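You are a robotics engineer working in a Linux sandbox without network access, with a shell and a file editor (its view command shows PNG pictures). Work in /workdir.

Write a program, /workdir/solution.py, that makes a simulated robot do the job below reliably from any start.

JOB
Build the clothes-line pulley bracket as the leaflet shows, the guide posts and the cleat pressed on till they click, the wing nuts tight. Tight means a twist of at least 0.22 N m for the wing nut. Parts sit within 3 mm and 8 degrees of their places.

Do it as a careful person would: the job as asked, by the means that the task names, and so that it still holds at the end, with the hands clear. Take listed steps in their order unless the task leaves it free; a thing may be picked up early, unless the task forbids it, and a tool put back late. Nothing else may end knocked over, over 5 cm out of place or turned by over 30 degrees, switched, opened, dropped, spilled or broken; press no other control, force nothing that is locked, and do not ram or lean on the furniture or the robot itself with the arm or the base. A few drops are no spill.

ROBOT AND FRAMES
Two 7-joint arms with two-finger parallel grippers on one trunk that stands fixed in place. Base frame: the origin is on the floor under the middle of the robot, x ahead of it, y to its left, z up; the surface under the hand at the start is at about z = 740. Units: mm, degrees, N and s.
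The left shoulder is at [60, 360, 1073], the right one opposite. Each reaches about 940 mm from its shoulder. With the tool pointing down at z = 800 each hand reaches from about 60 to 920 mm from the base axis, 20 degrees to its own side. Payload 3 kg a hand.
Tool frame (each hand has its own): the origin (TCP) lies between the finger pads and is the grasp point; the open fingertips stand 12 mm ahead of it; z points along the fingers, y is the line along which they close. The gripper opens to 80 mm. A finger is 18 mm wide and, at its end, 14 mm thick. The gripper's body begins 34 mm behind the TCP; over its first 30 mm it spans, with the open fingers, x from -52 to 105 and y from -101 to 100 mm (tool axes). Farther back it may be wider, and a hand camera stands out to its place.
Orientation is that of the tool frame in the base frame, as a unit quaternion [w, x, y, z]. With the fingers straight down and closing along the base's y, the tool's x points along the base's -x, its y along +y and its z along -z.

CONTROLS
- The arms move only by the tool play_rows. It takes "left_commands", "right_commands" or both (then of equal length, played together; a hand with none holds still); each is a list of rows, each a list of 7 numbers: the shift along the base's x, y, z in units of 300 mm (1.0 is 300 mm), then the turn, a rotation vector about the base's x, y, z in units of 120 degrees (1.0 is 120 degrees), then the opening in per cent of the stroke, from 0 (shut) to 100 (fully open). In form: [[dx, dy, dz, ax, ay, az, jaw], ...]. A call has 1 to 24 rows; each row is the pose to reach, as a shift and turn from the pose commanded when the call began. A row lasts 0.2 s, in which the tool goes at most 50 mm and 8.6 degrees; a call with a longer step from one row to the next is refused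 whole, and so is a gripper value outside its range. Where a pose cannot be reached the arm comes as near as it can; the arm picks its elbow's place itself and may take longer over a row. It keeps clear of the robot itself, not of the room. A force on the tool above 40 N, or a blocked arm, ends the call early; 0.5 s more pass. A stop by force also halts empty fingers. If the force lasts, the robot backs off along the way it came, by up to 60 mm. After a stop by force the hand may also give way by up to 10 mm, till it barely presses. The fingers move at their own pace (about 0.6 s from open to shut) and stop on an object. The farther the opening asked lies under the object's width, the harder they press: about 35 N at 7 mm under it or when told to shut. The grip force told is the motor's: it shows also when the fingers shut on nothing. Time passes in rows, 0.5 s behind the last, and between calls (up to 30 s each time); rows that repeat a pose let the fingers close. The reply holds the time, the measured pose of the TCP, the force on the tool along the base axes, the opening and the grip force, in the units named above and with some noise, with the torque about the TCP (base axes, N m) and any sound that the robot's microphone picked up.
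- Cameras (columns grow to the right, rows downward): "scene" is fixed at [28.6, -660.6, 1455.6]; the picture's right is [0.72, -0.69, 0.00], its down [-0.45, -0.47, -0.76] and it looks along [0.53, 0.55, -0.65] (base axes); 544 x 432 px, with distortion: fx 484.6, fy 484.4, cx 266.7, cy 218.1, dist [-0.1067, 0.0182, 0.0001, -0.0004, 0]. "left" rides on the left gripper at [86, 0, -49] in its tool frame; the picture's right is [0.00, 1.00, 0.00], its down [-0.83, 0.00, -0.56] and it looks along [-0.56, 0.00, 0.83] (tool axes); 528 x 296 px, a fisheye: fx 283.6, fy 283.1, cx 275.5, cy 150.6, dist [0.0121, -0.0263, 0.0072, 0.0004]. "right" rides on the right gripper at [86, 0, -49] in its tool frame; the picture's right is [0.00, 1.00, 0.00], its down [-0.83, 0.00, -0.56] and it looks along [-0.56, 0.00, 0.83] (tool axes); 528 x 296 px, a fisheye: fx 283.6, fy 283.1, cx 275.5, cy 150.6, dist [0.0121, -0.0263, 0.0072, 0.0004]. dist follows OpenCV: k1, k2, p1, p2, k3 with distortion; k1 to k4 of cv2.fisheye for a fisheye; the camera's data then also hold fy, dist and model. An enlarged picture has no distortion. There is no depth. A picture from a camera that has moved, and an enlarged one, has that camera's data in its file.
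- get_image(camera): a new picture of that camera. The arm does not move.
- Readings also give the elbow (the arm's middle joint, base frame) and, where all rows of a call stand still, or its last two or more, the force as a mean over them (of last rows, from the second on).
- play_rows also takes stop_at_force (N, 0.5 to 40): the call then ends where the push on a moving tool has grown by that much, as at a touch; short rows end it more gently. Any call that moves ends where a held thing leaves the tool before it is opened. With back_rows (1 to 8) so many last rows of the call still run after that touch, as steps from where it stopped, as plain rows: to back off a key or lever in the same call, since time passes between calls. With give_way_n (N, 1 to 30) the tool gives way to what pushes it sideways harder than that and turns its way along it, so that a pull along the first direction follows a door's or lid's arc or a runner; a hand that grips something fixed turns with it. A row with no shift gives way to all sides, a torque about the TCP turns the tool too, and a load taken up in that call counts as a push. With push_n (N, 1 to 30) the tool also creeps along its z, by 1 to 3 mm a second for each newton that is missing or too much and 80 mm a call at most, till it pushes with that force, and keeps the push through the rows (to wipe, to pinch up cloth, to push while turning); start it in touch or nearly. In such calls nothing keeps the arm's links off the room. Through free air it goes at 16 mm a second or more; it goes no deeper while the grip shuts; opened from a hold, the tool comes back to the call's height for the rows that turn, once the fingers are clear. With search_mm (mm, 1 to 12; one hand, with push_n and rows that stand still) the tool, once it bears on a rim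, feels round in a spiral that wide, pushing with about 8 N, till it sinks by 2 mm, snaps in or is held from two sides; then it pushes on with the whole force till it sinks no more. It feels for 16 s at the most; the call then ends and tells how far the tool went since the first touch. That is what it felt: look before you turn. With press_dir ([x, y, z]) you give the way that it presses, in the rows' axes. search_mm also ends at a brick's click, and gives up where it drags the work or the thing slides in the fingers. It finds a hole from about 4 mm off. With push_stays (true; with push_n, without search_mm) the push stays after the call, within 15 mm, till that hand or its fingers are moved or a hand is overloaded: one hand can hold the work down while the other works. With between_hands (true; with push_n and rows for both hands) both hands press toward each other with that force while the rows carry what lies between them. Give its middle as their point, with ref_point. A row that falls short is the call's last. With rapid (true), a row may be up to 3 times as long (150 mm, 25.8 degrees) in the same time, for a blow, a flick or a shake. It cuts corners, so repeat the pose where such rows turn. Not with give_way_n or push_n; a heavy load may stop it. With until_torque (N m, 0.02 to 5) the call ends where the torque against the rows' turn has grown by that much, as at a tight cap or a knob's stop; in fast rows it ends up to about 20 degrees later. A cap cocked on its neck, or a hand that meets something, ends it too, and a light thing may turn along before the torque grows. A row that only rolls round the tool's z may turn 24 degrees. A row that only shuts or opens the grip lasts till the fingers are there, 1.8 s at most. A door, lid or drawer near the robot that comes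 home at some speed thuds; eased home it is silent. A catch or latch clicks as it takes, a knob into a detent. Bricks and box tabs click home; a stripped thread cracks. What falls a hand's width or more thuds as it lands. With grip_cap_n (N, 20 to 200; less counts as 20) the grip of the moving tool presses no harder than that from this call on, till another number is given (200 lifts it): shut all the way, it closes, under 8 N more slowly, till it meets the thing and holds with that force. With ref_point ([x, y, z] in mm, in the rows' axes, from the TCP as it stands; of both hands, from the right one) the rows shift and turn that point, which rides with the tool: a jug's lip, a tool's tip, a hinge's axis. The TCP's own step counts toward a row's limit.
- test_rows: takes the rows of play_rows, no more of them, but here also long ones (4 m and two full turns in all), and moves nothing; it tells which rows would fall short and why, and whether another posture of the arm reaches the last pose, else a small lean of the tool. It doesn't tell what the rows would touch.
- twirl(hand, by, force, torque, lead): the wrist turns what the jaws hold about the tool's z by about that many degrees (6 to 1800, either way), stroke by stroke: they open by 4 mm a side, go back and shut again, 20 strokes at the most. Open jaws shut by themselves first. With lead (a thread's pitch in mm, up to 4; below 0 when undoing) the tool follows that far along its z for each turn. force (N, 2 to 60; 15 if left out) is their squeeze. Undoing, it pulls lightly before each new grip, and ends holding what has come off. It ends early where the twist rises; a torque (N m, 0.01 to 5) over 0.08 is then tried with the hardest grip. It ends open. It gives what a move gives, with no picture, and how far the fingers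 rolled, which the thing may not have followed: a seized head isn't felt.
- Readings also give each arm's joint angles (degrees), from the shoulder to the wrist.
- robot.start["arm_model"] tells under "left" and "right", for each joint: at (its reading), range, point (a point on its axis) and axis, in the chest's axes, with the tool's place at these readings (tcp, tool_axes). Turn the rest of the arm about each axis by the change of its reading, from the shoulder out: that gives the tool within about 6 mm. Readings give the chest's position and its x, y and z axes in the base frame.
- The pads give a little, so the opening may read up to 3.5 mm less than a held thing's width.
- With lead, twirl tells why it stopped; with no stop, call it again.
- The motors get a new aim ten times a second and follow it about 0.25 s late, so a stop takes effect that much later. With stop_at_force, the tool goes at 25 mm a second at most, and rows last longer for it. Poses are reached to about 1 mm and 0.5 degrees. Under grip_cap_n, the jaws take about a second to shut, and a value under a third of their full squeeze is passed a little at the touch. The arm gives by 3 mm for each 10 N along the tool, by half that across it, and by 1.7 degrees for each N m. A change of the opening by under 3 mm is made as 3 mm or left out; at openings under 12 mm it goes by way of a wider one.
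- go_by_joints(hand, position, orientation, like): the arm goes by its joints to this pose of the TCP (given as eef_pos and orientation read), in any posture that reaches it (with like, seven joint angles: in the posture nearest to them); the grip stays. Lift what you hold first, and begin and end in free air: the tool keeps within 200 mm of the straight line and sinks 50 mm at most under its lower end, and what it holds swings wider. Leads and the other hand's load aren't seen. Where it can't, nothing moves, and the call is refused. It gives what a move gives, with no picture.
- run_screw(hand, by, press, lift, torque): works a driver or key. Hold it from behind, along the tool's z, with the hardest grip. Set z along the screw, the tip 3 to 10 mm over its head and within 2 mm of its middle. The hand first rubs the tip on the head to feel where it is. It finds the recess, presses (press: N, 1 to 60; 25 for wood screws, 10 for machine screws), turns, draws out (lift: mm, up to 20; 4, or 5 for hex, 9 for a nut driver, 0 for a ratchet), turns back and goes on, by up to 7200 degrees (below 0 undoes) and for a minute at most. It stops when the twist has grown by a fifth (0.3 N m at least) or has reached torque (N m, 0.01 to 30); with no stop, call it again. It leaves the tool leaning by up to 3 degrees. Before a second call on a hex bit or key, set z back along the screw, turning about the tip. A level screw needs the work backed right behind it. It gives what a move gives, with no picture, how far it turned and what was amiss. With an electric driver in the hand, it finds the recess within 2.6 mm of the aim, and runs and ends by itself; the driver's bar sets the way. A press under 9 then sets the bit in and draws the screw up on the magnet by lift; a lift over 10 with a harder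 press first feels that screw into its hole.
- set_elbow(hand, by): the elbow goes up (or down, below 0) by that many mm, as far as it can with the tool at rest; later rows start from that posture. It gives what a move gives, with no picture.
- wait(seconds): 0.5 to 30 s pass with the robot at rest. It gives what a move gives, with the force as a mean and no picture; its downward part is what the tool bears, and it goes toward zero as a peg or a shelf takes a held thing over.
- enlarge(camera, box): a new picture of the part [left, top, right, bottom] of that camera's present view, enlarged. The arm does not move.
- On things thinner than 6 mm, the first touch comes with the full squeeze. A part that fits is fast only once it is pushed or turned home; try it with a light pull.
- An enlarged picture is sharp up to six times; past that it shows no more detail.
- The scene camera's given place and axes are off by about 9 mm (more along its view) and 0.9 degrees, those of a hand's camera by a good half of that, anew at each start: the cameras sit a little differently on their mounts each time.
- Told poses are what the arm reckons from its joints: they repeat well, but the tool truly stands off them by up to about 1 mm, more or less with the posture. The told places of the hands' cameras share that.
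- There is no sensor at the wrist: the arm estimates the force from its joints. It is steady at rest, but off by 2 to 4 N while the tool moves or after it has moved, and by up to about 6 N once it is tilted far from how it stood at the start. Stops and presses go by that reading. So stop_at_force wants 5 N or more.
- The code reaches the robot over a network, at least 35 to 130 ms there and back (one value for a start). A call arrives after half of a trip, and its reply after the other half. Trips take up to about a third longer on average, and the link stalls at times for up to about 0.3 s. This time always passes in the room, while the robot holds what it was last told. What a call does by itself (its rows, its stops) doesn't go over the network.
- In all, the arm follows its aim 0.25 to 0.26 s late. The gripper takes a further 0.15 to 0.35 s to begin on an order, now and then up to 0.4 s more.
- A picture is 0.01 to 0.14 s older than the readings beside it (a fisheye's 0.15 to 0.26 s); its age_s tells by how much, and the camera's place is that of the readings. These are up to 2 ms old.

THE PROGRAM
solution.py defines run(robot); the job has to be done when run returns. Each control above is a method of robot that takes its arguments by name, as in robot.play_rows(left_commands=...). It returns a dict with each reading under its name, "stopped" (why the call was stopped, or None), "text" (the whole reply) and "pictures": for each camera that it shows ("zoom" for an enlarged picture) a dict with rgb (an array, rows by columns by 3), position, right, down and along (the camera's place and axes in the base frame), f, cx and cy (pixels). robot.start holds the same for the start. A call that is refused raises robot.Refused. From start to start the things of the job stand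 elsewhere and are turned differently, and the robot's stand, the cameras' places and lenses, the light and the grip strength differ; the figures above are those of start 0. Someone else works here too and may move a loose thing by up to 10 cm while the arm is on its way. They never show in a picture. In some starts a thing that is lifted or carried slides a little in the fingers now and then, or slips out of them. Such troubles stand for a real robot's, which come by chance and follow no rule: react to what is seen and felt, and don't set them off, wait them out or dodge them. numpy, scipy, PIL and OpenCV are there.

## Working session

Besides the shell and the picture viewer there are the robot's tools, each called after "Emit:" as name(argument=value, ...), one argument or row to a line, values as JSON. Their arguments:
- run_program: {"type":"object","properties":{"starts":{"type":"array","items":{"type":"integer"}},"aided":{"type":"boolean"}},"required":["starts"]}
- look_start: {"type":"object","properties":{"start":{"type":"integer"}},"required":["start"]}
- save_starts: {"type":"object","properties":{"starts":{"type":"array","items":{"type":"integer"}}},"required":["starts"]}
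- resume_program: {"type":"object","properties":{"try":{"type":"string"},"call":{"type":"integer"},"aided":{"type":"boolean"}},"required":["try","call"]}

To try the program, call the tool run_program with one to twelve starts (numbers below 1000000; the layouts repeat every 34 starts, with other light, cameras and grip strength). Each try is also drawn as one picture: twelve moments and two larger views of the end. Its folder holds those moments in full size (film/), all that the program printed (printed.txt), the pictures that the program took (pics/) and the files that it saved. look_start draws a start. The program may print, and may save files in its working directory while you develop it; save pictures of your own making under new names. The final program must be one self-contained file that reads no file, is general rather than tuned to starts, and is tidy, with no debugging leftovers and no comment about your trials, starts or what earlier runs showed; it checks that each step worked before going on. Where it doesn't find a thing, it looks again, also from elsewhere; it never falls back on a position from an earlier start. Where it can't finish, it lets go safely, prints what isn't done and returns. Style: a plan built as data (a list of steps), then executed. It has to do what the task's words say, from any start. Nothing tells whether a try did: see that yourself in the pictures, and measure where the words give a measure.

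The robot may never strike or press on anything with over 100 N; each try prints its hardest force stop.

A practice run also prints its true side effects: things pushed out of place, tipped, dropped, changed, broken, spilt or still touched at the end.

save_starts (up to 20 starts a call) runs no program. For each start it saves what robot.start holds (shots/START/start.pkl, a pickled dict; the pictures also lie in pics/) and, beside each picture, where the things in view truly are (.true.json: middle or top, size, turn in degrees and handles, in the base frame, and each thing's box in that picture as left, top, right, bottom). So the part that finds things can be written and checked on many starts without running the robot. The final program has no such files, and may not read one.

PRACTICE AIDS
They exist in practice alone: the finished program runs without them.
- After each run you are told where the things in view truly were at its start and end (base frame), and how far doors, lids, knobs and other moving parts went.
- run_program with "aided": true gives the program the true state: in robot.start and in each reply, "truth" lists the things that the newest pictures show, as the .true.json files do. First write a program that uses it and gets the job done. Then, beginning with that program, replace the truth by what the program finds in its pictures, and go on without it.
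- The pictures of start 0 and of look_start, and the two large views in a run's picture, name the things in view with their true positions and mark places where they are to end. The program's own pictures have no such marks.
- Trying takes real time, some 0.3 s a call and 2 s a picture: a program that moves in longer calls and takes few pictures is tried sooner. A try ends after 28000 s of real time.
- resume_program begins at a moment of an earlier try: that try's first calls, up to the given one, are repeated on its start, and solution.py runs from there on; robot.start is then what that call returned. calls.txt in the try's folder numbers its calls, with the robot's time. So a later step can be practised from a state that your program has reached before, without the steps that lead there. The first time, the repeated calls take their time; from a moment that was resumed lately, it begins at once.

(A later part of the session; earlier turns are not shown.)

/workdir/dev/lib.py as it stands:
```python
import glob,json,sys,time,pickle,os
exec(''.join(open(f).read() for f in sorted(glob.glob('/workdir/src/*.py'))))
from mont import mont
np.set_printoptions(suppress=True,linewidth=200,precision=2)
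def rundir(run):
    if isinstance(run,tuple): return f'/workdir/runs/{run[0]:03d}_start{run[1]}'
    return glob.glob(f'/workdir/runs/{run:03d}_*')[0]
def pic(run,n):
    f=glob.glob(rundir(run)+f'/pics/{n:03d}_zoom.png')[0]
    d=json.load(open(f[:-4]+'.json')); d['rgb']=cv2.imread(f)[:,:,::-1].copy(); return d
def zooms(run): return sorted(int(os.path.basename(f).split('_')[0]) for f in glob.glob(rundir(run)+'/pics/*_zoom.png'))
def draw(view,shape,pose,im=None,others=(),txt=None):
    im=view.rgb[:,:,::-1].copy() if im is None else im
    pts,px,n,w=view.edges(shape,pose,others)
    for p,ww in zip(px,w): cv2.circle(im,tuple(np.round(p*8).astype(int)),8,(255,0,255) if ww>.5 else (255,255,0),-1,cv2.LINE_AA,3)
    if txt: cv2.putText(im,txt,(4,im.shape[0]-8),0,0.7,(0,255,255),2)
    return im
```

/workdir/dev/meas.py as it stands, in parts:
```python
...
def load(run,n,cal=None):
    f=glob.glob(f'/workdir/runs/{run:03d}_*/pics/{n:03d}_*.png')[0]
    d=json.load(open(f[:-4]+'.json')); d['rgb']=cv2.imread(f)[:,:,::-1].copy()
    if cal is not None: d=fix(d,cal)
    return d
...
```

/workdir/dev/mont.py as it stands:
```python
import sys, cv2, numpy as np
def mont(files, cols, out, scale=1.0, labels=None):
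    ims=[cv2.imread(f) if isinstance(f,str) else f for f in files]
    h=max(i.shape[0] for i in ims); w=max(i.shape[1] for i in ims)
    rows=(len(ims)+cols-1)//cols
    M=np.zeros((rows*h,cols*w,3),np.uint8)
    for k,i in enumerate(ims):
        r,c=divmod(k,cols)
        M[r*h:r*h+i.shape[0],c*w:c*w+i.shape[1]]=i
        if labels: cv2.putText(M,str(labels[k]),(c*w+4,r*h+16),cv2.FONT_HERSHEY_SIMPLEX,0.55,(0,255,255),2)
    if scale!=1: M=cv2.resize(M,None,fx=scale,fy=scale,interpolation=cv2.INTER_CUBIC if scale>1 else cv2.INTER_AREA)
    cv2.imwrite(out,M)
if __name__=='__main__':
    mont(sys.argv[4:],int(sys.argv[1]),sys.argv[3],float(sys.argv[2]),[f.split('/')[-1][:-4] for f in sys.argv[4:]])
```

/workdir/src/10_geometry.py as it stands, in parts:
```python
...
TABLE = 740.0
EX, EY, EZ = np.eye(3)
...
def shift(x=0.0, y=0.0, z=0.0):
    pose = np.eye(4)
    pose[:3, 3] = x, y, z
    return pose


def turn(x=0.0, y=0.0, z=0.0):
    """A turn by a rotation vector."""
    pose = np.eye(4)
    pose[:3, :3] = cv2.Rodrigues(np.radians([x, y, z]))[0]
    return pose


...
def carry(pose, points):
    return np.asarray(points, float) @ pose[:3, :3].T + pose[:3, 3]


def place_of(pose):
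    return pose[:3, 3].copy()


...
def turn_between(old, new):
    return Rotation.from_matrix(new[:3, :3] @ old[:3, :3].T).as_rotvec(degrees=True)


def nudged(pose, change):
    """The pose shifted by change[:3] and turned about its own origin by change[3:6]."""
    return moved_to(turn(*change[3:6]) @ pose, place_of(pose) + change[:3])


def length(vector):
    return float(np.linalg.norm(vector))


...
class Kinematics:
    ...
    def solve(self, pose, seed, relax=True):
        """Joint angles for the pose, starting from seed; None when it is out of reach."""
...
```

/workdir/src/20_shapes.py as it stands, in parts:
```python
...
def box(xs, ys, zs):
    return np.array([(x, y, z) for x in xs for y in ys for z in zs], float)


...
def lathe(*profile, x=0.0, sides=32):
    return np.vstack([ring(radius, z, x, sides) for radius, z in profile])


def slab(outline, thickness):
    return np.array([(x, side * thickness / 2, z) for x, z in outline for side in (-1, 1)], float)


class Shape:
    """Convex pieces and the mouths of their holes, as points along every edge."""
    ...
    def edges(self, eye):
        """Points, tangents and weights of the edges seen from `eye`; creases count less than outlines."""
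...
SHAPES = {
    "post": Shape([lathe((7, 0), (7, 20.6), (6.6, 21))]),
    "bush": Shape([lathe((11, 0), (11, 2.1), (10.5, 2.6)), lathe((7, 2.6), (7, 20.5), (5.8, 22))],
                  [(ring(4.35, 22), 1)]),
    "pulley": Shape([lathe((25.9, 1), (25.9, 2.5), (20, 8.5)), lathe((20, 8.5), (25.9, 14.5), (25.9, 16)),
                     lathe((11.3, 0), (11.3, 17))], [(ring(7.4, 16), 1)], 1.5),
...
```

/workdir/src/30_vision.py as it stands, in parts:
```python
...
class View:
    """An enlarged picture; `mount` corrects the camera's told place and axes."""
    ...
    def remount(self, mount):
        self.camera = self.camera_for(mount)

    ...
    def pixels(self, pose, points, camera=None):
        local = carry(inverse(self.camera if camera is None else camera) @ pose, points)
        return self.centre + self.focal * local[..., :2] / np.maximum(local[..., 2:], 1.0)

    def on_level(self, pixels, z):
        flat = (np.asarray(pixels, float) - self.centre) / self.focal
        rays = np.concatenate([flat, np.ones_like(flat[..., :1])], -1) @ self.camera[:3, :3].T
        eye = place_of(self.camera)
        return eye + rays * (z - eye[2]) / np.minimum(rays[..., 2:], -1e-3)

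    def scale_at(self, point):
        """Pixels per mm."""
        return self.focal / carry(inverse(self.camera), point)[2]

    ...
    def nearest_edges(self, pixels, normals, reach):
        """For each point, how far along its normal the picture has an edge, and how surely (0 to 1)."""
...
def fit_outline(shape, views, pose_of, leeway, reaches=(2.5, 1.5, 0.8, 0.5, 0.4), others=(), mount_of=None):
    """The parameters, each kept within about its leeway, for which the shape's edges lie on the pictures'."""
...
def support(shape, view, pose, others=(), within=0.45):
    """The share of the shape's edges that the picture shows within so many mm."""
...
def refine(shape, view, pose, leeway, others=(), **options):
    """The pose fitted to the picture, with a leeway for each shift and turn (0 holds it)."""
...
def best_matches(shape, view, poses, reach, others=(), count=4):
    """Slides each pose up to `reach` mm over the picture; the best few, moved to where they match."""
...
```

View /workdir/dev/a.png

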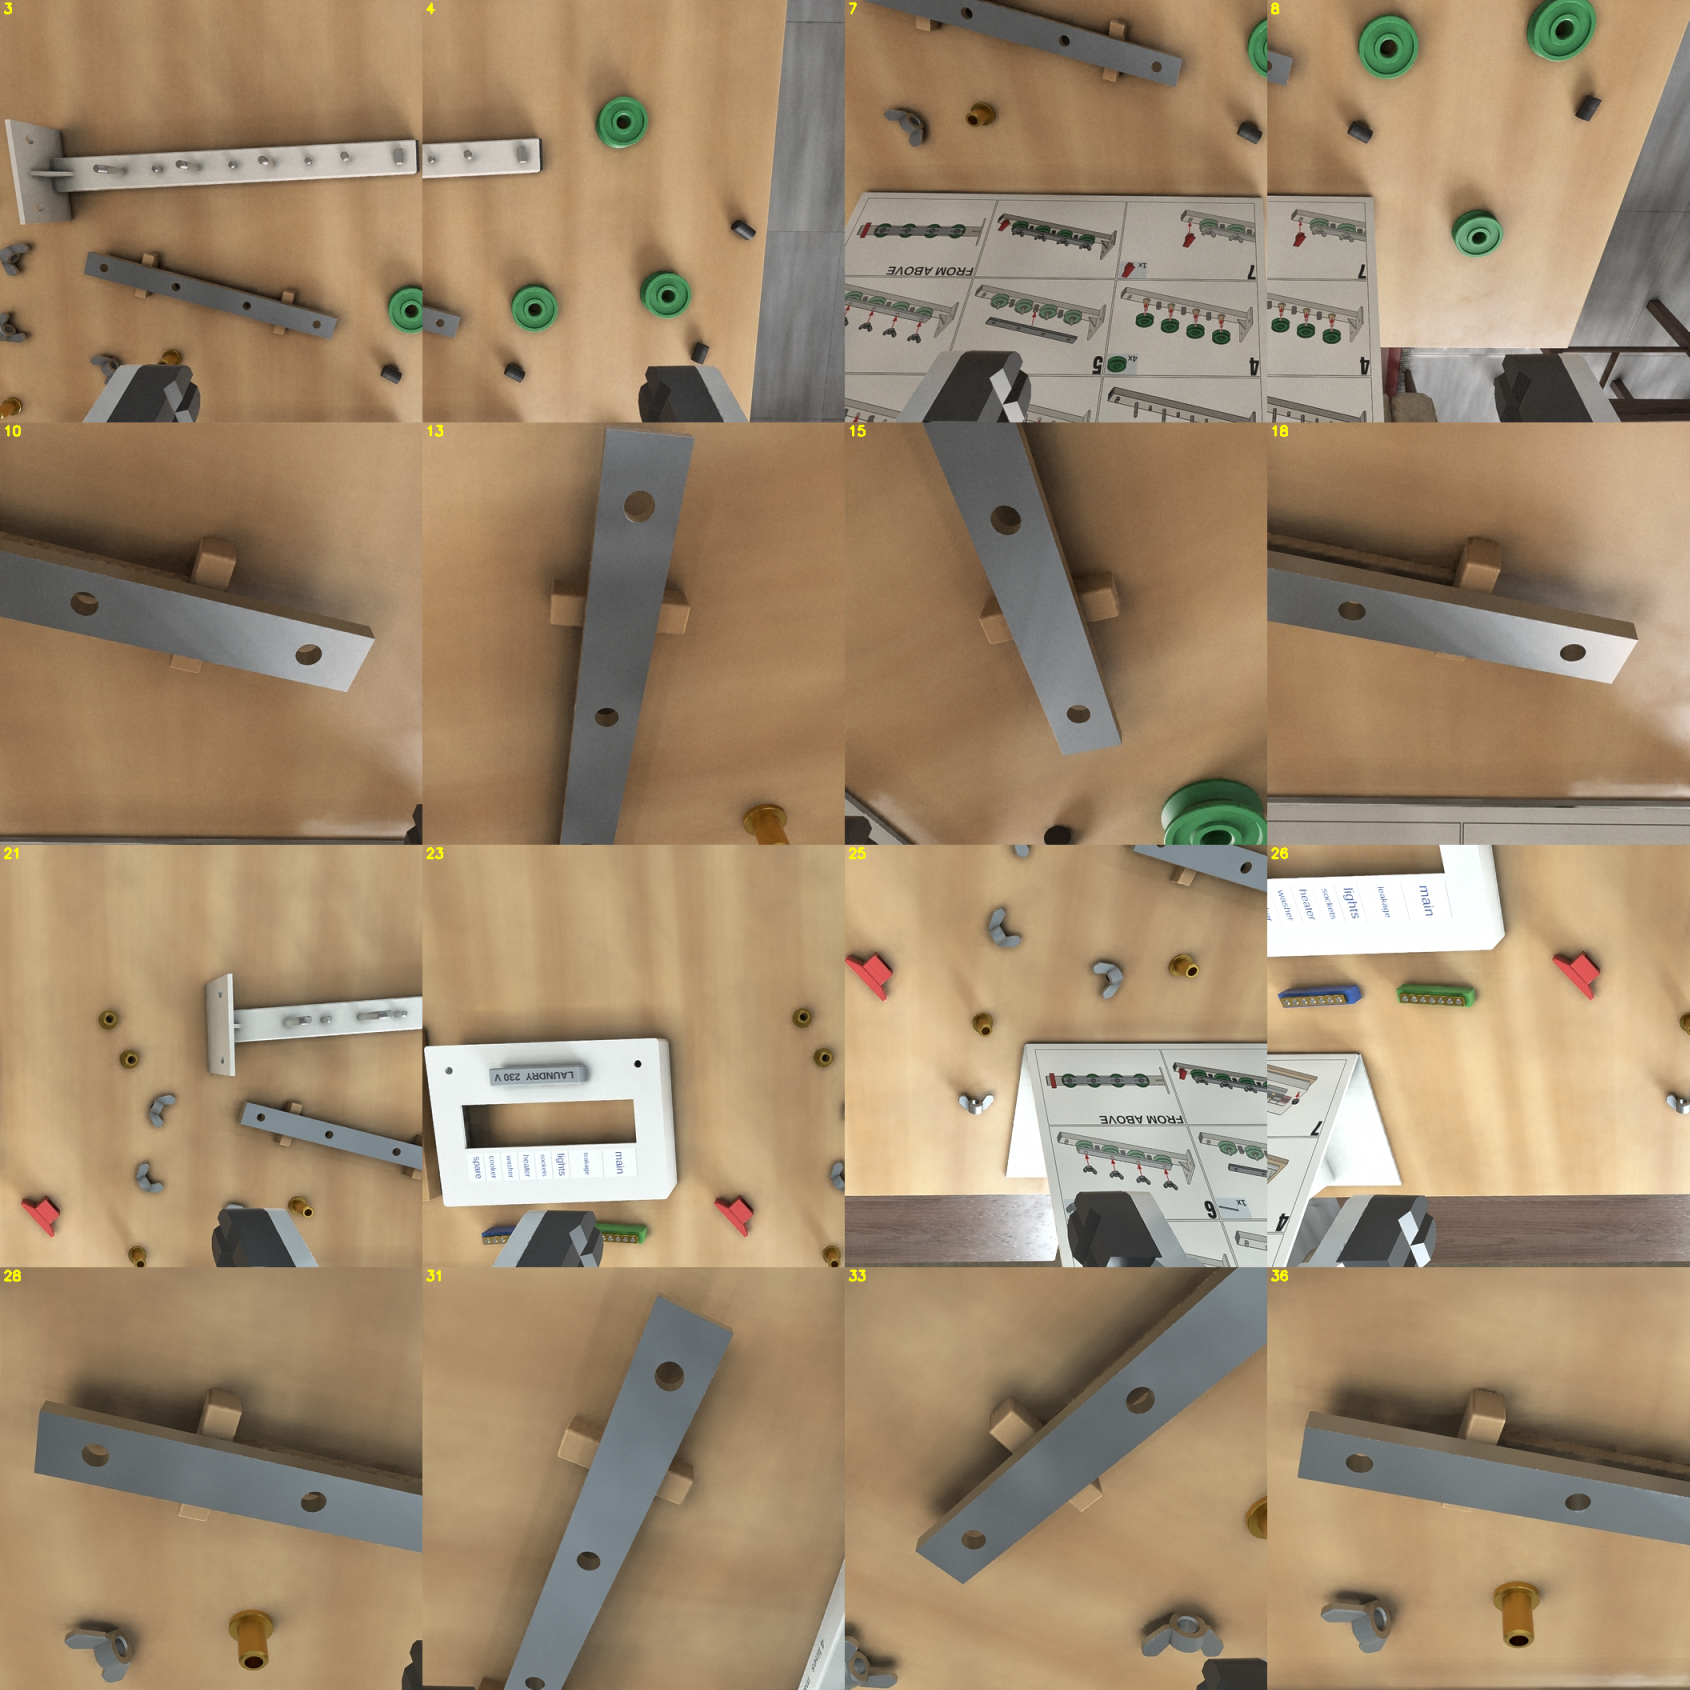

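```bash
cd /workdir/dev; cat > c1.py <<'E'
from lib import *
import ast
def truth_run(r):
    l=open(rundir(r)+'/printed.txt').readline()
    return ast.literal_eval(l)
CAL={}
for s in [0,2,3,9,11,12,14,15]:
    r=(8,s); z=zooms(r); T=truth_run(r)
    b=[t for t in T if t['name']=='keeper bar'][0]
    for hand,ids in (('L',z[4:8]),('R',z[12:16])):
        V=[View(pic(r,n),np.zeros(6)) for n in ids]
        p0=shift(b['centre'][0],b['centre'][1],754)@turn(z=b['yaw'])
        t=time.time()
        x=fit_outline(SHAPES['bar'],V,lambda v:nudged(p0,[*v[6:9],0,0,v[9]]),[5,5,5,.7,.7,.7,10,10,0.5,3],reaches=(7,7,5,4,2.5,1.5,.8,.5,.4,.4),mount_of=lambda v:v[:6])
        p=nudged(p0,[*x[6:9],0,0,x[9]])
        for v in V: v.remount(x[:6])
        print(s,hand,x,[round(support(SHAPES['bar'],v,p),2) for v in V],round(time.time()-t,2))
        CAL[s,hand]=x[:6]
pickle.dump(CAL,open('cal8.pkl','wb'))
E
python3 c1.py
```

```text
0 L [ 3.7   7.83 -1.15  0.26  0.27  0.3  -0.73 -0.51 -0.09 -0.32] [0.96, 0.92, 0.92, 0.98] 0.17
0 R [ 3.92  3.2  -3.79  0.37  0.6  -0.94 -1.1   0.78 -0.05  0.63] [0.89, 0.97, 0.86, 0.99] 0.11
2 L [-5.71 -2.04  8.01 -0.22  0.26 -1.    2.59  1.24  0.09  0.96] [0.92, 0.99, 0.95, 0.93] 0.1
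2 R [ -1.25  -3.21 -10.35  -0.77   0.2   -0.71  -0.35  -0.76  -0.09   0.58] [0.9, 0.95, 0.83, 0.96] 0.09
3 L [ 2.36  2.64 -2.07 -0.08  0.55 -0.78  0.21  1.3  -0.05  0.68] [0.83, 0.88, 0.79, 0.96] 0.11
3 R [-1.63  6.57 -2.42  1.06  1.55 -0.71 -1.26  3.3  -0.02  1.57] [0.9, 0.97, 0.9, 0.93] 0.11
9 L [-1.8  -3.51 -5.36 -0.56 -0.52  0.69  0.34 -0.69 -0.05 -1.18] [0.94, 0.99, 0.73, 0.97] 0.1
9 R [-3.22 -0.31 -1.61 -1.19  0.11 -0.65 -1.6   0.81 -0.04  0.25] [0.89, 0.96, 0.97, 0.98] 0.1
11 L [-2.28 -5.56 -2.74 -0.66  0.02  0.17  0.24  0.83 -0.02 -0.08] [0.95, 0.94, 0.88, 0.97] 0.1
11 R [-7.5   2.1   1.77  0.09 -0.51  0.3  -0.24 -0.5   0.02 -0.58] [0.94, 0.99, 0.96, 0.97] 0.1
12 L [ 0.34  1.68  7.69 -1.35  0.15  0.56 -0.6   1.02  0.05 -0.04] [0.99, 0.93, 0.97, 0.88] 0.09
12 R [-2.01  5.85 -7.98  0.49  0.28  0.27 -0.01  0.89 -0.11  0.44] [0.95, 0.93, 0.89, 0.94] 0.1
14 L [-0.73 -1.66 -3.16 -0.05  0.49  0.09  0.74 -0.28 -0.02 -0.04] [0.95, 0.93, 0.93, 0.95] 0.09
14 R [  3.82  -1.17 -12.3   -0.78  -0.33   0.23  -0.37  -0.73  -0.06  -0.44] [0.93, 1.0, 0.81, 0.98] 0.1
15 L [-2.18  1.34 -1.23 -0.31  0.11 -0.09  0.16 -0.47 -0.   -0.11] [0.89, 0.98, 0.97, 0.99] 0.09
15 R [ 1.71  0.08  5.91 -0.02  0.39 -1.   -2.07  1.98  0.03  0.74] [0.92, 1.0, 0.93, 0.97] 0.1
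```

```bash
cd /workdir/dev; cat > c1.py <<'E'
from lib import *
import ast
def truth_run(r):
    l=open(rundir(r)+'/printed.txt').readline()
    return ast.literal_eval(l)
if __name__=='__main__':
  CAL={}
  for s in [0,2,3,9,11,12,14,15]:
    r=(8,s); z=zooms(r); T=truth_run(r)
    b=[t for t in T if t['name']=='keeper bar'][0]
    for hand,ids in (('L',z[4:8]+[z[0],z[2]]),('R',z[12:16]+[z[8],z[10]])):
        V=[View(pic(r,n),np.zeros(6)) for n in ids]
        p0=shift(b['centre'][0],b['centre'][1],754)@turn(z=b['yaw'])
        t=time.time()
        x=fit_outline(SHAPES['bar'],V,lambda v:nudged(p0,[*v[6:9],0,0,v[9]]),[5,5,5,.7,.7,.7,10,10,0.5,3],reaches=(7,7,5,4,2.5,1.5,.8,.5,.4,.4),mount_of=lambda v:v[:6])
        p=nudged(p0,[*x[6:9],0,0,x[9]])
        for v in V: v.remount(x[:6])
        res=[]
        for v in V:
            q=refine(SHAPES['bar'],v,p,[3,3,0,0,0,2]); res.append('%.1f,%.1f,%.1f'%(*(place_of(q)-place_of(p))[:2],turn_between(p,q)[2]))
        print(s,hand,x,[round(support(SHAPES['bar'],v,p),2) for v in V],res)
        CAL[s,hand]=x[:6]
  pickle.dump(CAL,open('cal8.pkl','wb'))
E
python3 c1.py
```

```text
0 L [ 5.38  7.   -1.26 -0.12 -0.3   0.48 -1.31 -0.77  1.17 -0.56] [0.97, 0.89, 0.85, 0.92, 0.88, 0.85] ['-0.4,-0.0,-0.1', '-0.3,0.1,-0.2', '-0.5,-0.5,-0.3', '0.3,-0.7,0.2', '0.0,0.1,0.1', '-0.1,0.0,-0.1']
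0 R [ 4.95  4.69 -5.35  0.49  0.25 -0.13  0.09 -0.11  1.97 -0.37] [0.93, 0.98, 0.91, 0.91, 0.97, 0.98] ['-0.4,-0.1,0.1', '0.0,0.2,0.0', '0.2,0.2,0.1', '-0.1,-0.6,-0.0', '-0.0,-0.0,-0.0', '0.1,-0.0,-0.0']
2 L [-2.73  0.55  3.16 -0.12 -0.92  0.47  0.16 -0.58  4.68 -0.76] [0.87, 0.85, 0.9, 0.99, 0.72, 0.75] ['-0.2,1.0,-0.2', '-0.1,0.6,-0.1', '-0.2,0.8,-0.1', '0.1,0.0,0.1', '-0.2,-1.2,0.2', '0.0,-1.9,-0.1']
2 R [ -0.64   1.19 -14.96  -0.02  -0.09  -0.18   1.    -0.9    2.36  -0.06] [0.83, 0.92, 0.82, 0.89, 0.85, 0.87] ['0.0,-1.1,-0.0', '-0.0,1.1,0.1', '0.2,0.4,-0.2', '-0.0,-1.5,-0.1', '-0.1,0.2,0.0', '0.1,0.5,0.0']
3 L [ 2.71  3.06 -2.29 -0.07  0.42 -0.56 -0.28  1.12  0.53  0.32] [0.86, 0.88, 0.74, 0.96, 0.79, 0.85] ['0.3,0.1,0.1', '0.2,0.1,0.1', '-0.7,-0.8,-0.1', '-0.0,-0.2,0.1', '-0.3,-1.1,-0.1', '-0.0,-0.1,0.0']
3 R [ 1.38  6.15 -2.69  0.87  0.54  0.83  0.89  1.69  1.23 -0.28] [0.59, 0.98, 0.94, 0.7, 0.96, 0.94] ['-0.6,1.1,0.4', '-0.0,0.1,0.0', '0.3,-0.1,-0.1', '0.1,-1.3,0.0', '-0.0,-0.2,-0.0', '0.7,3.2,0.1']
9 L [-2.43 -2.97 -5.67 -0.32 -0.32  0.52  0.76 -0.26 -0.61 -0.86] [0.94, 0.99, 0.75, 0.98, 0.85, 0.94] ['-0.1,-0.1,-0.1', '-0.0,-0.0,-0.0', '-0.7,2.8,-0.2', '-0.3,0.2,-0.2', '-0.0,0.0,0.1', '0.0,-0.0,-0.0']
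9 R [-1.89  0.92 -2.8  -1.02 -0.39 -0.33 -0.85  0.92  0.68 -0.14] [0.84, 0.92, 0.97, 0.96, 0.85, 0.89] ['0.5,-0.9,-0.1', '0.2,0.0,-0.1', '0.0,-0.6,0.1', '0.2,-1.2,0.0', '-0.0,0.0,0.0', '-0.1,0.6,0.0']
11 L [-0.29 -4.43 -3.79 -0.49 -0.65  1.21 -1.41 -0.79  0.74 -1.32] [0.91, 0.85, 0.89, 0.97, 0.25, 0.87] ['0.3,1.6,0.1', '-0.0,-0.4,-0.0', '-0.1,1.3,-0.2', '-0.2,-0.1,-0.1', '-1.5,0.0,0.7', '0.1,0.8,0.1']
11 R [-8.43  1.1   2.7  -0.22 -0.16 -0.02 -0.99 -0.02  0.09 -0.1 ] [0.92, 0.97, 0.95, 0.9, 0.6, 0.9] ['-0.0,0.0,0.0', '0.1,1.0,-0.0', '-0.2,-0.1,0.2', '0.4,0.5,-0.2', '0.0,-0.1,-0.0', '-0.0,0.1,0.0']
12 L [-0.9   5.91  3.84 -0.46  0.6   0.55 -0.11  0.68  1.64  0.1 ] [0.71, 0.84, 0.76, 0.91, 0.73, 0.79] ['0.1,1.7,0.0', '0.4,0.0,0.2', '0.3,1.0,0.2', '-0.3,1.6,-0.0', '0.1,-0.1,-0.1', '0.0,-0.0,0.0']
12 R [ -2.94   8.22 -12.01   0.41   0.57   0.2   -0.14   1.03   4.57   0.57] [0.95, 0.94, 0.9, 0.94, 0.72, 0.8] ['-0.2,-0.2,-0.0', '-0.2,0.0,0.1', '0.2,-0.9,-0.1', '0.4,0.1,-0.0', '-0.6,0.1,-0.3', '0.0,0.4,0.0']
14 L [-1.09  0.88 -6.11  0.25  0.64 -0.04  1.02  0.02  2.42  0.04] [0.95, 0.94, 0.93, 0.96, 0.8, 0.83] ['0.0,0.1,-0.1', '0.2,0.1,0.1', '-0.0,-0.4,0.0', '0.1,0.2,0.1', '-0.0,-0.2,-0.1', '0.0,-0.0,0.0']
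14 R [  3.79   1.25 -13.9   -0.18  -0.32  -0.28  -0.95  -0.67  -0.18   0.22] [0.9, 0.85, 0.89, 0.97, 0.76, 0.83] ['0.1,0.4,0.0', '0.4,-0.1,-0.3', '-0.1,0.8,0.0', '-0.0,0.0,-0.0', '0.1,0.0,0.2', '-0.1,0.0,0.1']
15 L [-1.7   0.08  0.79 -0.28 -0.04  0.1  -0.12 -0.62 -2.53 -0.34] [0.96, 0.98, 0.97, 0.99, 0.83, 0.89] ['0.0,-0.4,-0.0', '0.0,0.1,0.0', '-0.2,0.1,-0.1', '0.0,-0.2,0.0', '0.0,0.1,0.0', '-0.1,0.1,-0.1']
15 R [ 2.48  0.65  4.91 -0.    0.04 -0.15 -0.61  1.65  0.87 -0.26] [0.93, 1.0, 0.92, 0.95, 0.74, 0.81] ['-0.0,-0.3,-0.1', '-0.2,0.0,0.1', '0.3,-1.5,-0.1', '0.4,-1.0,-0.1', '0.0,0.0,-0.0', '0.1,-0.1,-0.1']
```

```bash
cd /workdir/dev; cat > m1.py <<'E'
from lib import *
CAL=pickle.load(open('cal8.pkl','rb'))
def survey(s):
    r=(8,s); z=zooms(r)
    return [View(pic(r,n),CAL[s,h]) for h,ids in (('L',z[:4]),('R',z[8:12])) for n in ids]
def mosaic(V,cell=2.5):
    xs=np.arange(1080,220,-cell); ys=np.arange(680,-720,-cell)
    P=np.stack([*np.meshgrid(xs,ys,indexing='ij'),np.full((len(xs),len(ys)),TABLE)],-1)
    out=np.zeros((len(xs),len(ys),3),np.uint8); best=np.full(out.shape[:2],1e9)
    for v in V:
        uv=v.pixels(np.eye(4),P).astype(np.float32)
        ok=(uv>1).all(-1)&(uv<526).all(-1)&(uv[...,1]<430)
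        d=np.linalg.norm((P-place_of(v.camera))[...,:2],axis=-1)+np.where(ok,0,1e9)
        im=cv2.remap(v.rgb,uv,None,cv2.INTER_LINEAR)
        m=d<best; out[m]=im[m]; best[m]=d[m]
    out=out[:,:,::-1].copy()
    for x in range(300,1001,100): cv2.putText(out,str(x),(0,int((1080-x)/cell)+4),0,0.35,(0,0,255),1)
    for y in range(-600,601,200): cv2.putText(out,str(y),(int((680-y)/cell)-10,out.shape[0]-3),0,0.35,(0,0,255),1)
    return out
if __name__=='__main__':
    S=[0,2,3,9,11,12,14,15]
    mont([mosaic(survey(s)) for s in S],3,'a.png',1,S)
E
python3 m1.py
```

```text
(no output)
```

View /workdir/dev/a.png

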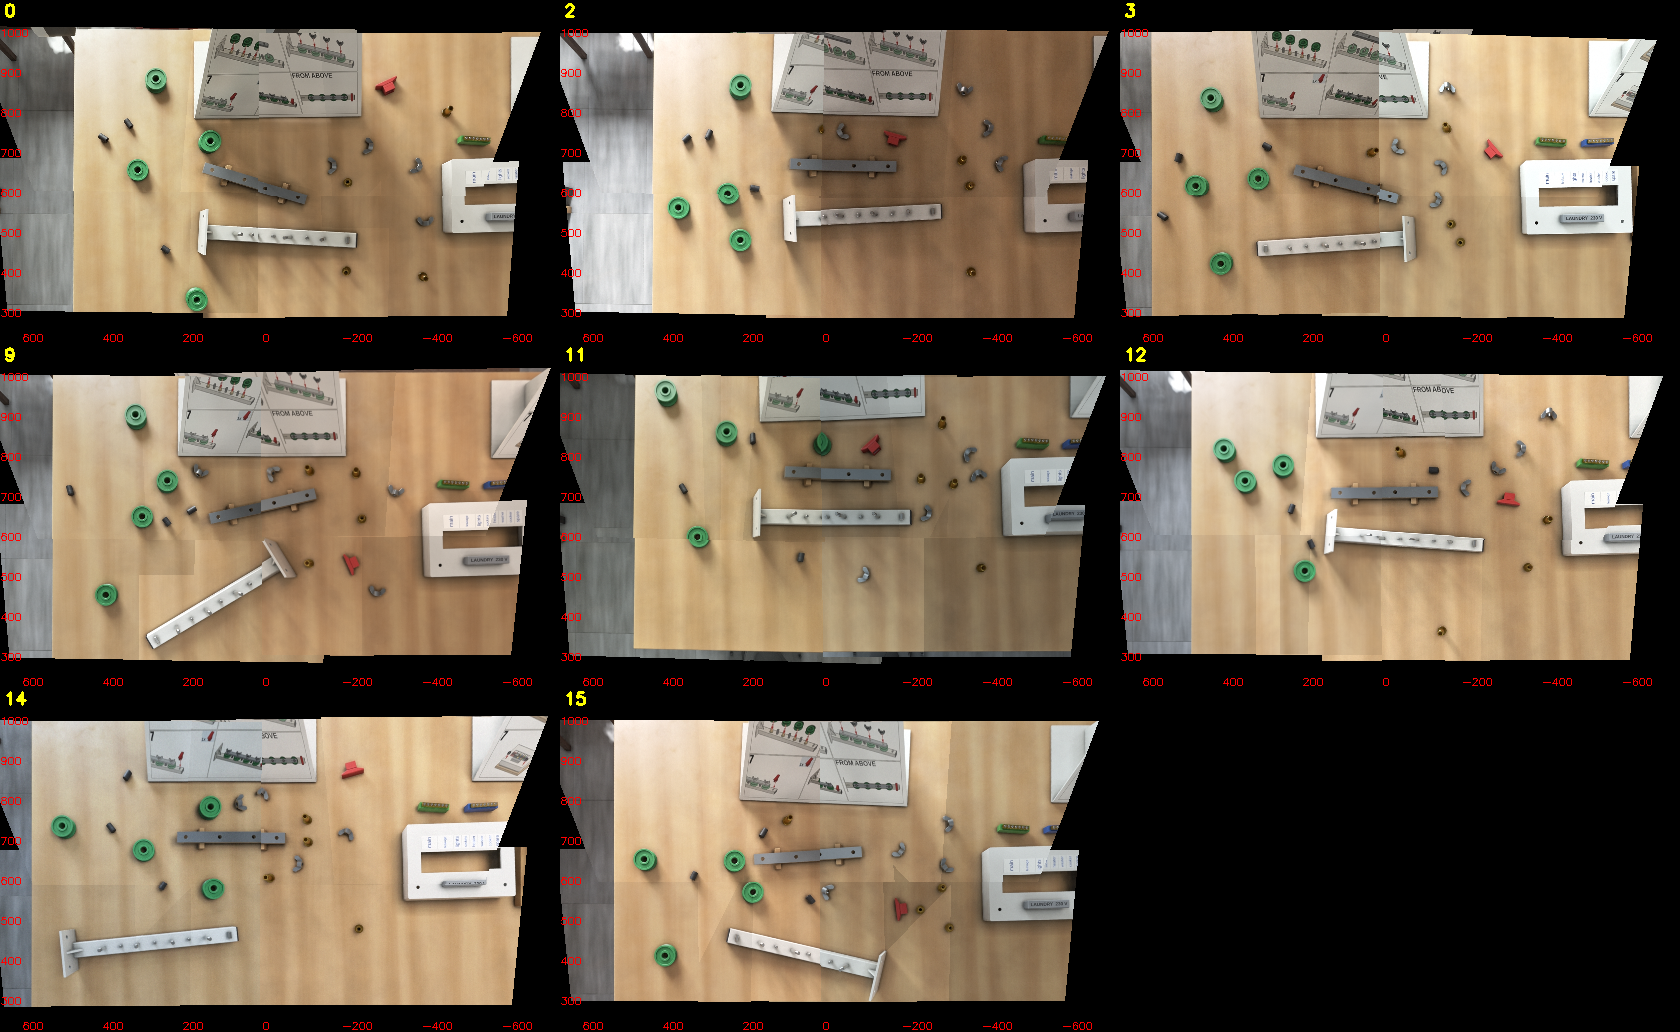

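```bash
cd /workdir/dev; cat > m2.py <<'E'
from m1 import *
V=survey(3); v=V[6]
A=v.on_level([227,249],TABLE); B=v.on_level([201,415],TABLE); print(A,B,length(B-A))
e=(B-A)/length(B-A); n=np.cross(e,EZ)
eye=place_of(v.camera); d=v.on_level([279,527],TABLE)-eye
P=eye+d*((A-eye)@n)/(d@n); print((P-A)@e,P[2]-TABLE,np.degrees(np.arctan2((P-A)@e,P[2]-TABLE)))
print(V[2].on_level([(1263-845)/.8,197/.8],TABLE),V[3].on_level([(1372-1267)/.8,197/.8],TABLE))
E
python3 m2.py; python3 - <<'E'
import sys; sys.path.insert(0,'/workdir/dev')
from mont import mont
mont([f'/workdir/shots/{s}/pics/000_scene.png' for s in (3,14,9,2)],2,'/workdir/dev/a.png',1.4)
E
```

```text
[786.15 -86.03 740.  ] [976.78 -90.97 740.  ] 190.69471283824726
105.37987342267002 195.1724156395003 28.366038957779928
[786.65 331.48 740.  ] [786.85 330.14 740.  ]
```

View /workdir/dev/a.png

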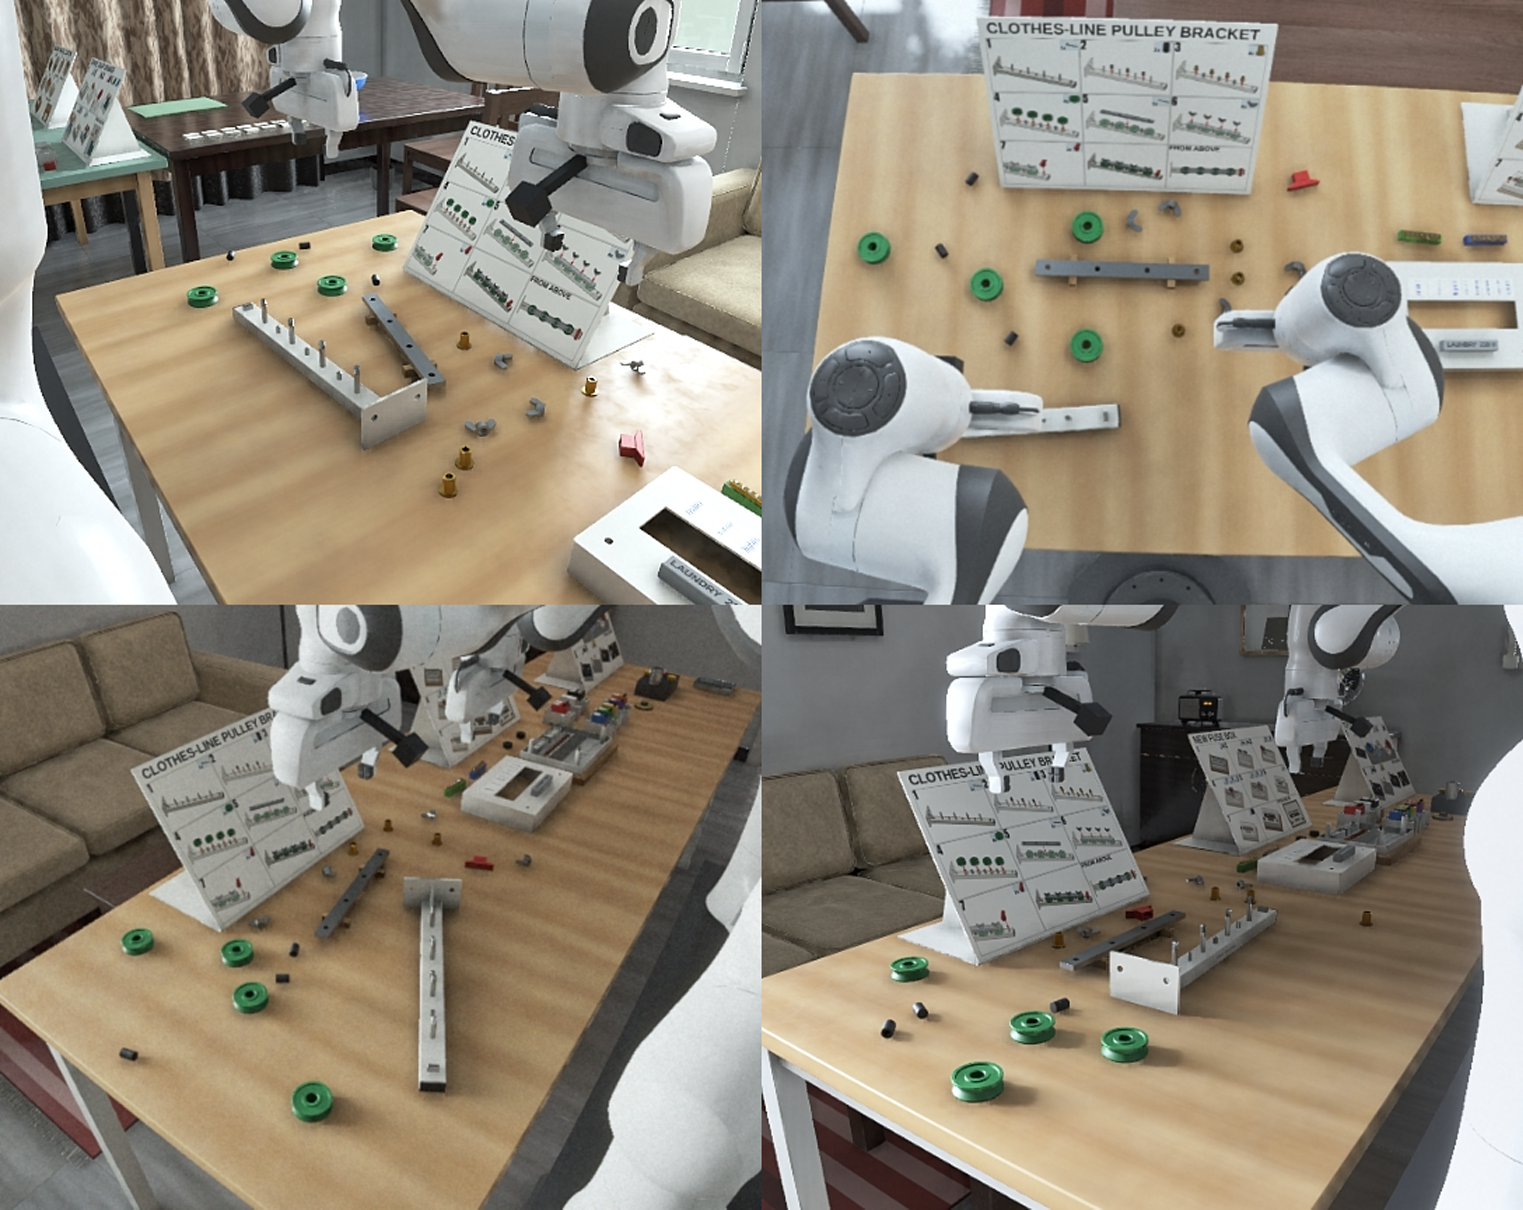

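```bash
cd /workdir/dev; python3 - <<'E'
from lib import *
print(zooms(7))
ids=[58,63,67,72,158,163,167,172,148,152,176,181]
z=zooms(7)
ids=[i for i in z if 55<i<75 or 155<i<175 or 145<i<155 or 175<i<183]
def g(im): return (255*(im/255.)**0.6).astype(np.uint8)
mont([g(pic(7,n)['rgb'][64:464,64:464,::-1]) for n in ids],4,'a.png',1,ids)
E
```

```text
[4, 5, 9, 10, 13, 18, 24, 29, 34, 38, 43, 48, 53, 58, 62, 68, 72, 78, 82, 87, 92, 97, 101, 106, 111, 116, 120, 125, 129, 134, 138, 143, 148, 152, 158, 163, 167, 172, 176, 181, 185, 190, 194]
```

View /workdir/dev/a.png

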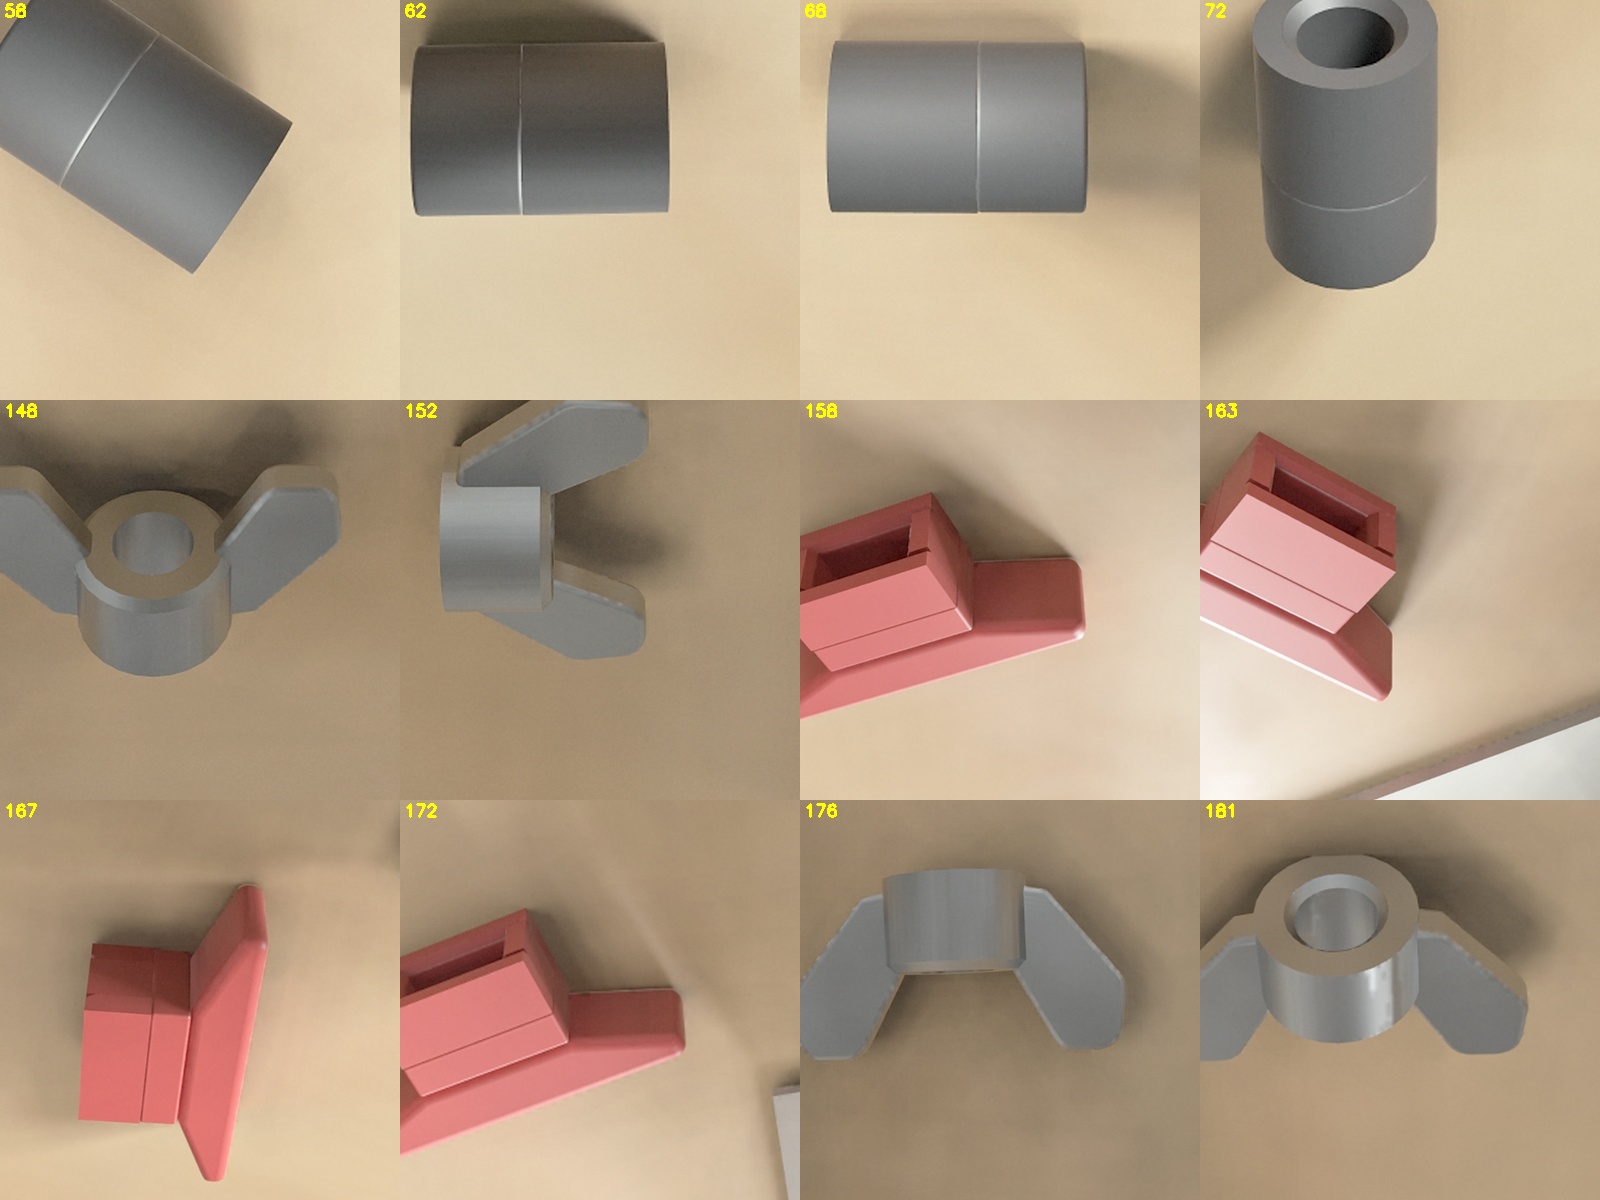

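```bash
cd /workdir/dev; cat > pf.py <<'E'
from lib import *
from scipy.spatial import cKDTree
def pfit(build,p0,sig,views,pose,leeway,reaches=(2,1.5,1,.8,.5,.4,.3,.3),nuis=0.4,others=()):
    """build(dict)->Shape ; joint fit of dims, pose and small per-view shifts"""
    names=list(sig); p=dict(p0); free=np.flatnonzero(leeway); nv=len(views)
    ch=np.zeros(len(free)); nu=np.zeros((nv,3))
    def P(ch,k,nu):
        c=np.zeros(6); c[free]=ch; c[:3]+=nu[k]; return nudged(pose,c)
    for reach in reaches:
        sh=build(p); alts=[build({**p,n:p[n]+.02}) for n in names]; trees=[cKDTree(a.points) for a in alts]
        J=[];R=[];W=[]
        for k,v in enumerate(views):
            pts,px,nr,w=v.edges(sh,P(ch,k,nu),others)
            if len(pts)<8: continue
            sc=v.scale_at(carry(P(ch,k,nu),pts.mean(0)))
            off,sure=v.nearest_edges(px,nr,max(2,reach*sc))
            f=lambda pose,pts:((v.pixels(pose,pts)-px)*nr).sum(1)/sc
            cols=[np.clip(f(P(ch,k,nu),a.points[t.query(pts)[1]])/.02,-3,3) for a,t in zip(alts,trees)]
            cols+=[f(P(ch+1e-3*e,k,nu),pts)/1e-3 for e in np.eye(len(free))]
            N=np.zeros((len(pts),nv*3))
            for j in range(3):
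                d=np.zeros((nv,3)); d[k,j]=1e-3; N[:,k*3+j]=f(P(ch,k,nu+d),pts)/1e-3
            J.append(np.c_[np.array(cols).T,N]); R.append(off/sc); W.append(w*sure)
        J,R,W=np.vstack(J),np.concatenate(R),np.concatenate(W)
        cur=np.r_[[p[n]-p0[n] for n in names],ch,nu.ravel()]; S=np.r_[[sig[n] for n in names],np.array(leeway,float)[free],np.tile([nuis,nuis,nuis],nv)]
        d=np.zeros(len(cur))
        for width in (1,.5,.3,.3):
            t=W/(1+((R-J@d)/(width*reach))**2)/.5**2
            d=np.linalg.solve(J.T@(J*t[:,None])+np.diag(S**-2.),J.T@(t*R)-cur/S**2)
        for n,x in zip(names,d): p[n]+=x
        ch=ch+d[len(names):len(names)+len(free)]; nu=nu+d[len(names)+len(free):].reshape(nv,3)
    return p,[P(ch,k,nu) for k in range(nv)],P(ch,0,nu*0),nu
def cal0():
    out={}
    r=(8,0); z=zooms(r)
    from c1 import truth_run
    b=[t for t in truth_run(r) if t['name']=='keeper bar'][0]
    p0=shift(b['centre'][0],b['centre'][1],754)@turn(z=b['yaw'])
    for h,ps in (('L',[pic(r,n) for n in z[4:8]]+[pic(7,n) for n in (125,129,134)]),('R',[pic(r,n) for n in z[12:16]])):
        V=[View(q,np.zeros(6)) for q in ps]
        x=fit_outline(SHAPES['bar'],V,lambda v:nudged(p0,[*v[6:8],0,0,0,v[8]]),[5,5,5,.7,.7,.7,10,10,.3 if h=='R' else 3],reaches=(7,7,5,4,2.5,1.5,.8,.5,.4,.4),mount_of=lambda v:v[:6])
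        out[h]=x[:6]
    return out
def g(im): return (255*(im/255.)**0.6).astype(np.uint8)
E
cat > f1.py <<'E'
from pf import *
C=cal0(); print(C)
def cleat(p):
    return Shape([box((-p['bx'],p['bx']),(-p['by'],p['by']),(0,p['bh'])),slab([(-p['hb'],p['bh']),(p['hb'],p['bh']),(-p['hx'],p['h1']),(p['hx'],p['h1']),(-p['hx'],p['h2']),(p['hx'],p['h2'])],2*p['hy'])])
V=[View(pic(7,n),C['R']) for n in (158,163,167,172)]
p0=dict(bx=12,by=7,bh=16,hb=12,hx=26,h1=22,h2=25,hy=7)
sh=cleat(p0)
poses=[shift(850,-275,747)@turn(z=a)@turn(x=90)@shift(0,0,-12) for a in range(0,360,8)]
b=best_matches(sh,V[2],poses,20); b=[refine(sh,V[2],q,[3,3,0,0,0,6]) for q in b]
pose=max(b,key=lambda q:support(sh,V[2],q))
p,ps,pose,nu=pfit(cleat,p0,{k:2 for k in p0},V,pose,[3,3,.5,1,1,5],reaches=(3,3,2,2,1.5,1,.8,.5,.4,.3,.3),nuis=.7)
print({k:round(v,2) for k,v in p.items()},pose,nu)
ims=[draw(v,cleat(p),q,g(v.rgb[:,:,::-1].copy())) for v,q in zip(V,ps)]
def nut(p):
    W=[(7,p['z0']),(p['x0'],p['z0']),(p['x1'],p['z1']),(p['x2'],p['z2']),(p['x3'],p['z3']),(p['x4'],p['z4']),(p['x5'],p['z4']),(7,p['z6'])]
    return Shape([lathe((p['r'],0),(p['r'],p['h']-.8),(p['r']-.8,p['h'])),slab(W,p['t']),slab([(-x,z) for x,z in W],p['t'])])
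p0=dict(z0=2.2,x0=10,x1=19.7,z1=13.5,x2=20,z2=17,x3=18.3,z3=20.3,x4=16.5,z4=21,x5=13.2,z6=11.6,r=8,h=11.6,t=4)
V=[View(pic(7,n),C['R']) for n in (176,181,185,190,194)]
sh=nut(p0); c=V[0].on_level([230,200],748)
poses=[shift(*c)@turn(z=a)@turn(x=90)@shift(0,0,-10) for a in range(0,360,8)]
b=best_matches(sh,V[0],poses,20); b=[refine(sh,V[0],q,[3,3,0,0,0,6]) for q in b]
pose=max(b,key=lambda q:support(sh,V[0],q))
p,ps,pose,nu=pfit(nut,p0,{k:.5 for k in p0},V,pose,[3,3,.5,2,2,5],reaches=(3,3,2,2,1.5,1,.8,.5,.4,.3,.3),nuis=.7)
print({k:round(v,2) for k,v in p.items()},pose,nu)
ims+=[draw(v,nut(p),q,g(v.rgb[:,:,::-1].copy())) for v,q in zip(V,ps)][:4]
mont([i[:400,:460] for i in ims],4,'a.png',0.9)
E
python3 f1.py
```

```text
{'L': array([ 4.27,  7.27, -2.6 ,  0.11,  0.11,  0.31]), 'R': array([ 4.15,  3.13, -3.74,  0.36,  0.54, -0.84])}
{'bx': np.float64(12.54), 'by': np.float64(7.51), 'bh': np.float64(16.0), 'hb': np.float64(11.84), 'hx': np.float64(27.57), 'h1': np.float64(22.15), 'h2': np.float64(25.43), 'hy': np.float64(6.37)} [[  -0.43   -0.      0.9   846.1 ]
 [   0.9     0.      0.43 -291.74]
 [  -0.      1.      0.    747.28]
 [   0.      0.      0.      1.  ]] [[-0.21 -0.29  0.14]
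 [ 0.7   0.35  0.68]
 [-0.21 -0.11  0.18]
 [-0.3   0.09 -0.46]]
{'z0': np.float64(1.9), 'x0': np.float64(10.51), 'x1': np.float64(19.77), 'z1': np.float64(13.3), 'x2': np.float64(19.55), 'z2': np.float64(16.98), 'x3': np.float64(18.3), 'z3': np.float64(20.25), 'x4': np.float64(16.52), 'z4': np.float64(20.97), 'x5': np.float64(12.6), 'z6': np.float64(11.76), 'r': np.float64(8.48), 'h': np.float64(11.09), 't': np.float64(3.64)} [[  -0.05    0.01    1.    516.85]
 [   1.     -0.      0.05 -379.96]
 [   0.      1.     -0.01  748.1 ]
 [   0.      0.      0.      1.  ]] [[ 0.7  -0.39  0.13]
 [ 0.17  0.48  0.04]
 [-0.39 -0.13  0.31]
 [ 0.32  0.06 -0.14]
 [-0.84 -0.   -0.14]]
```

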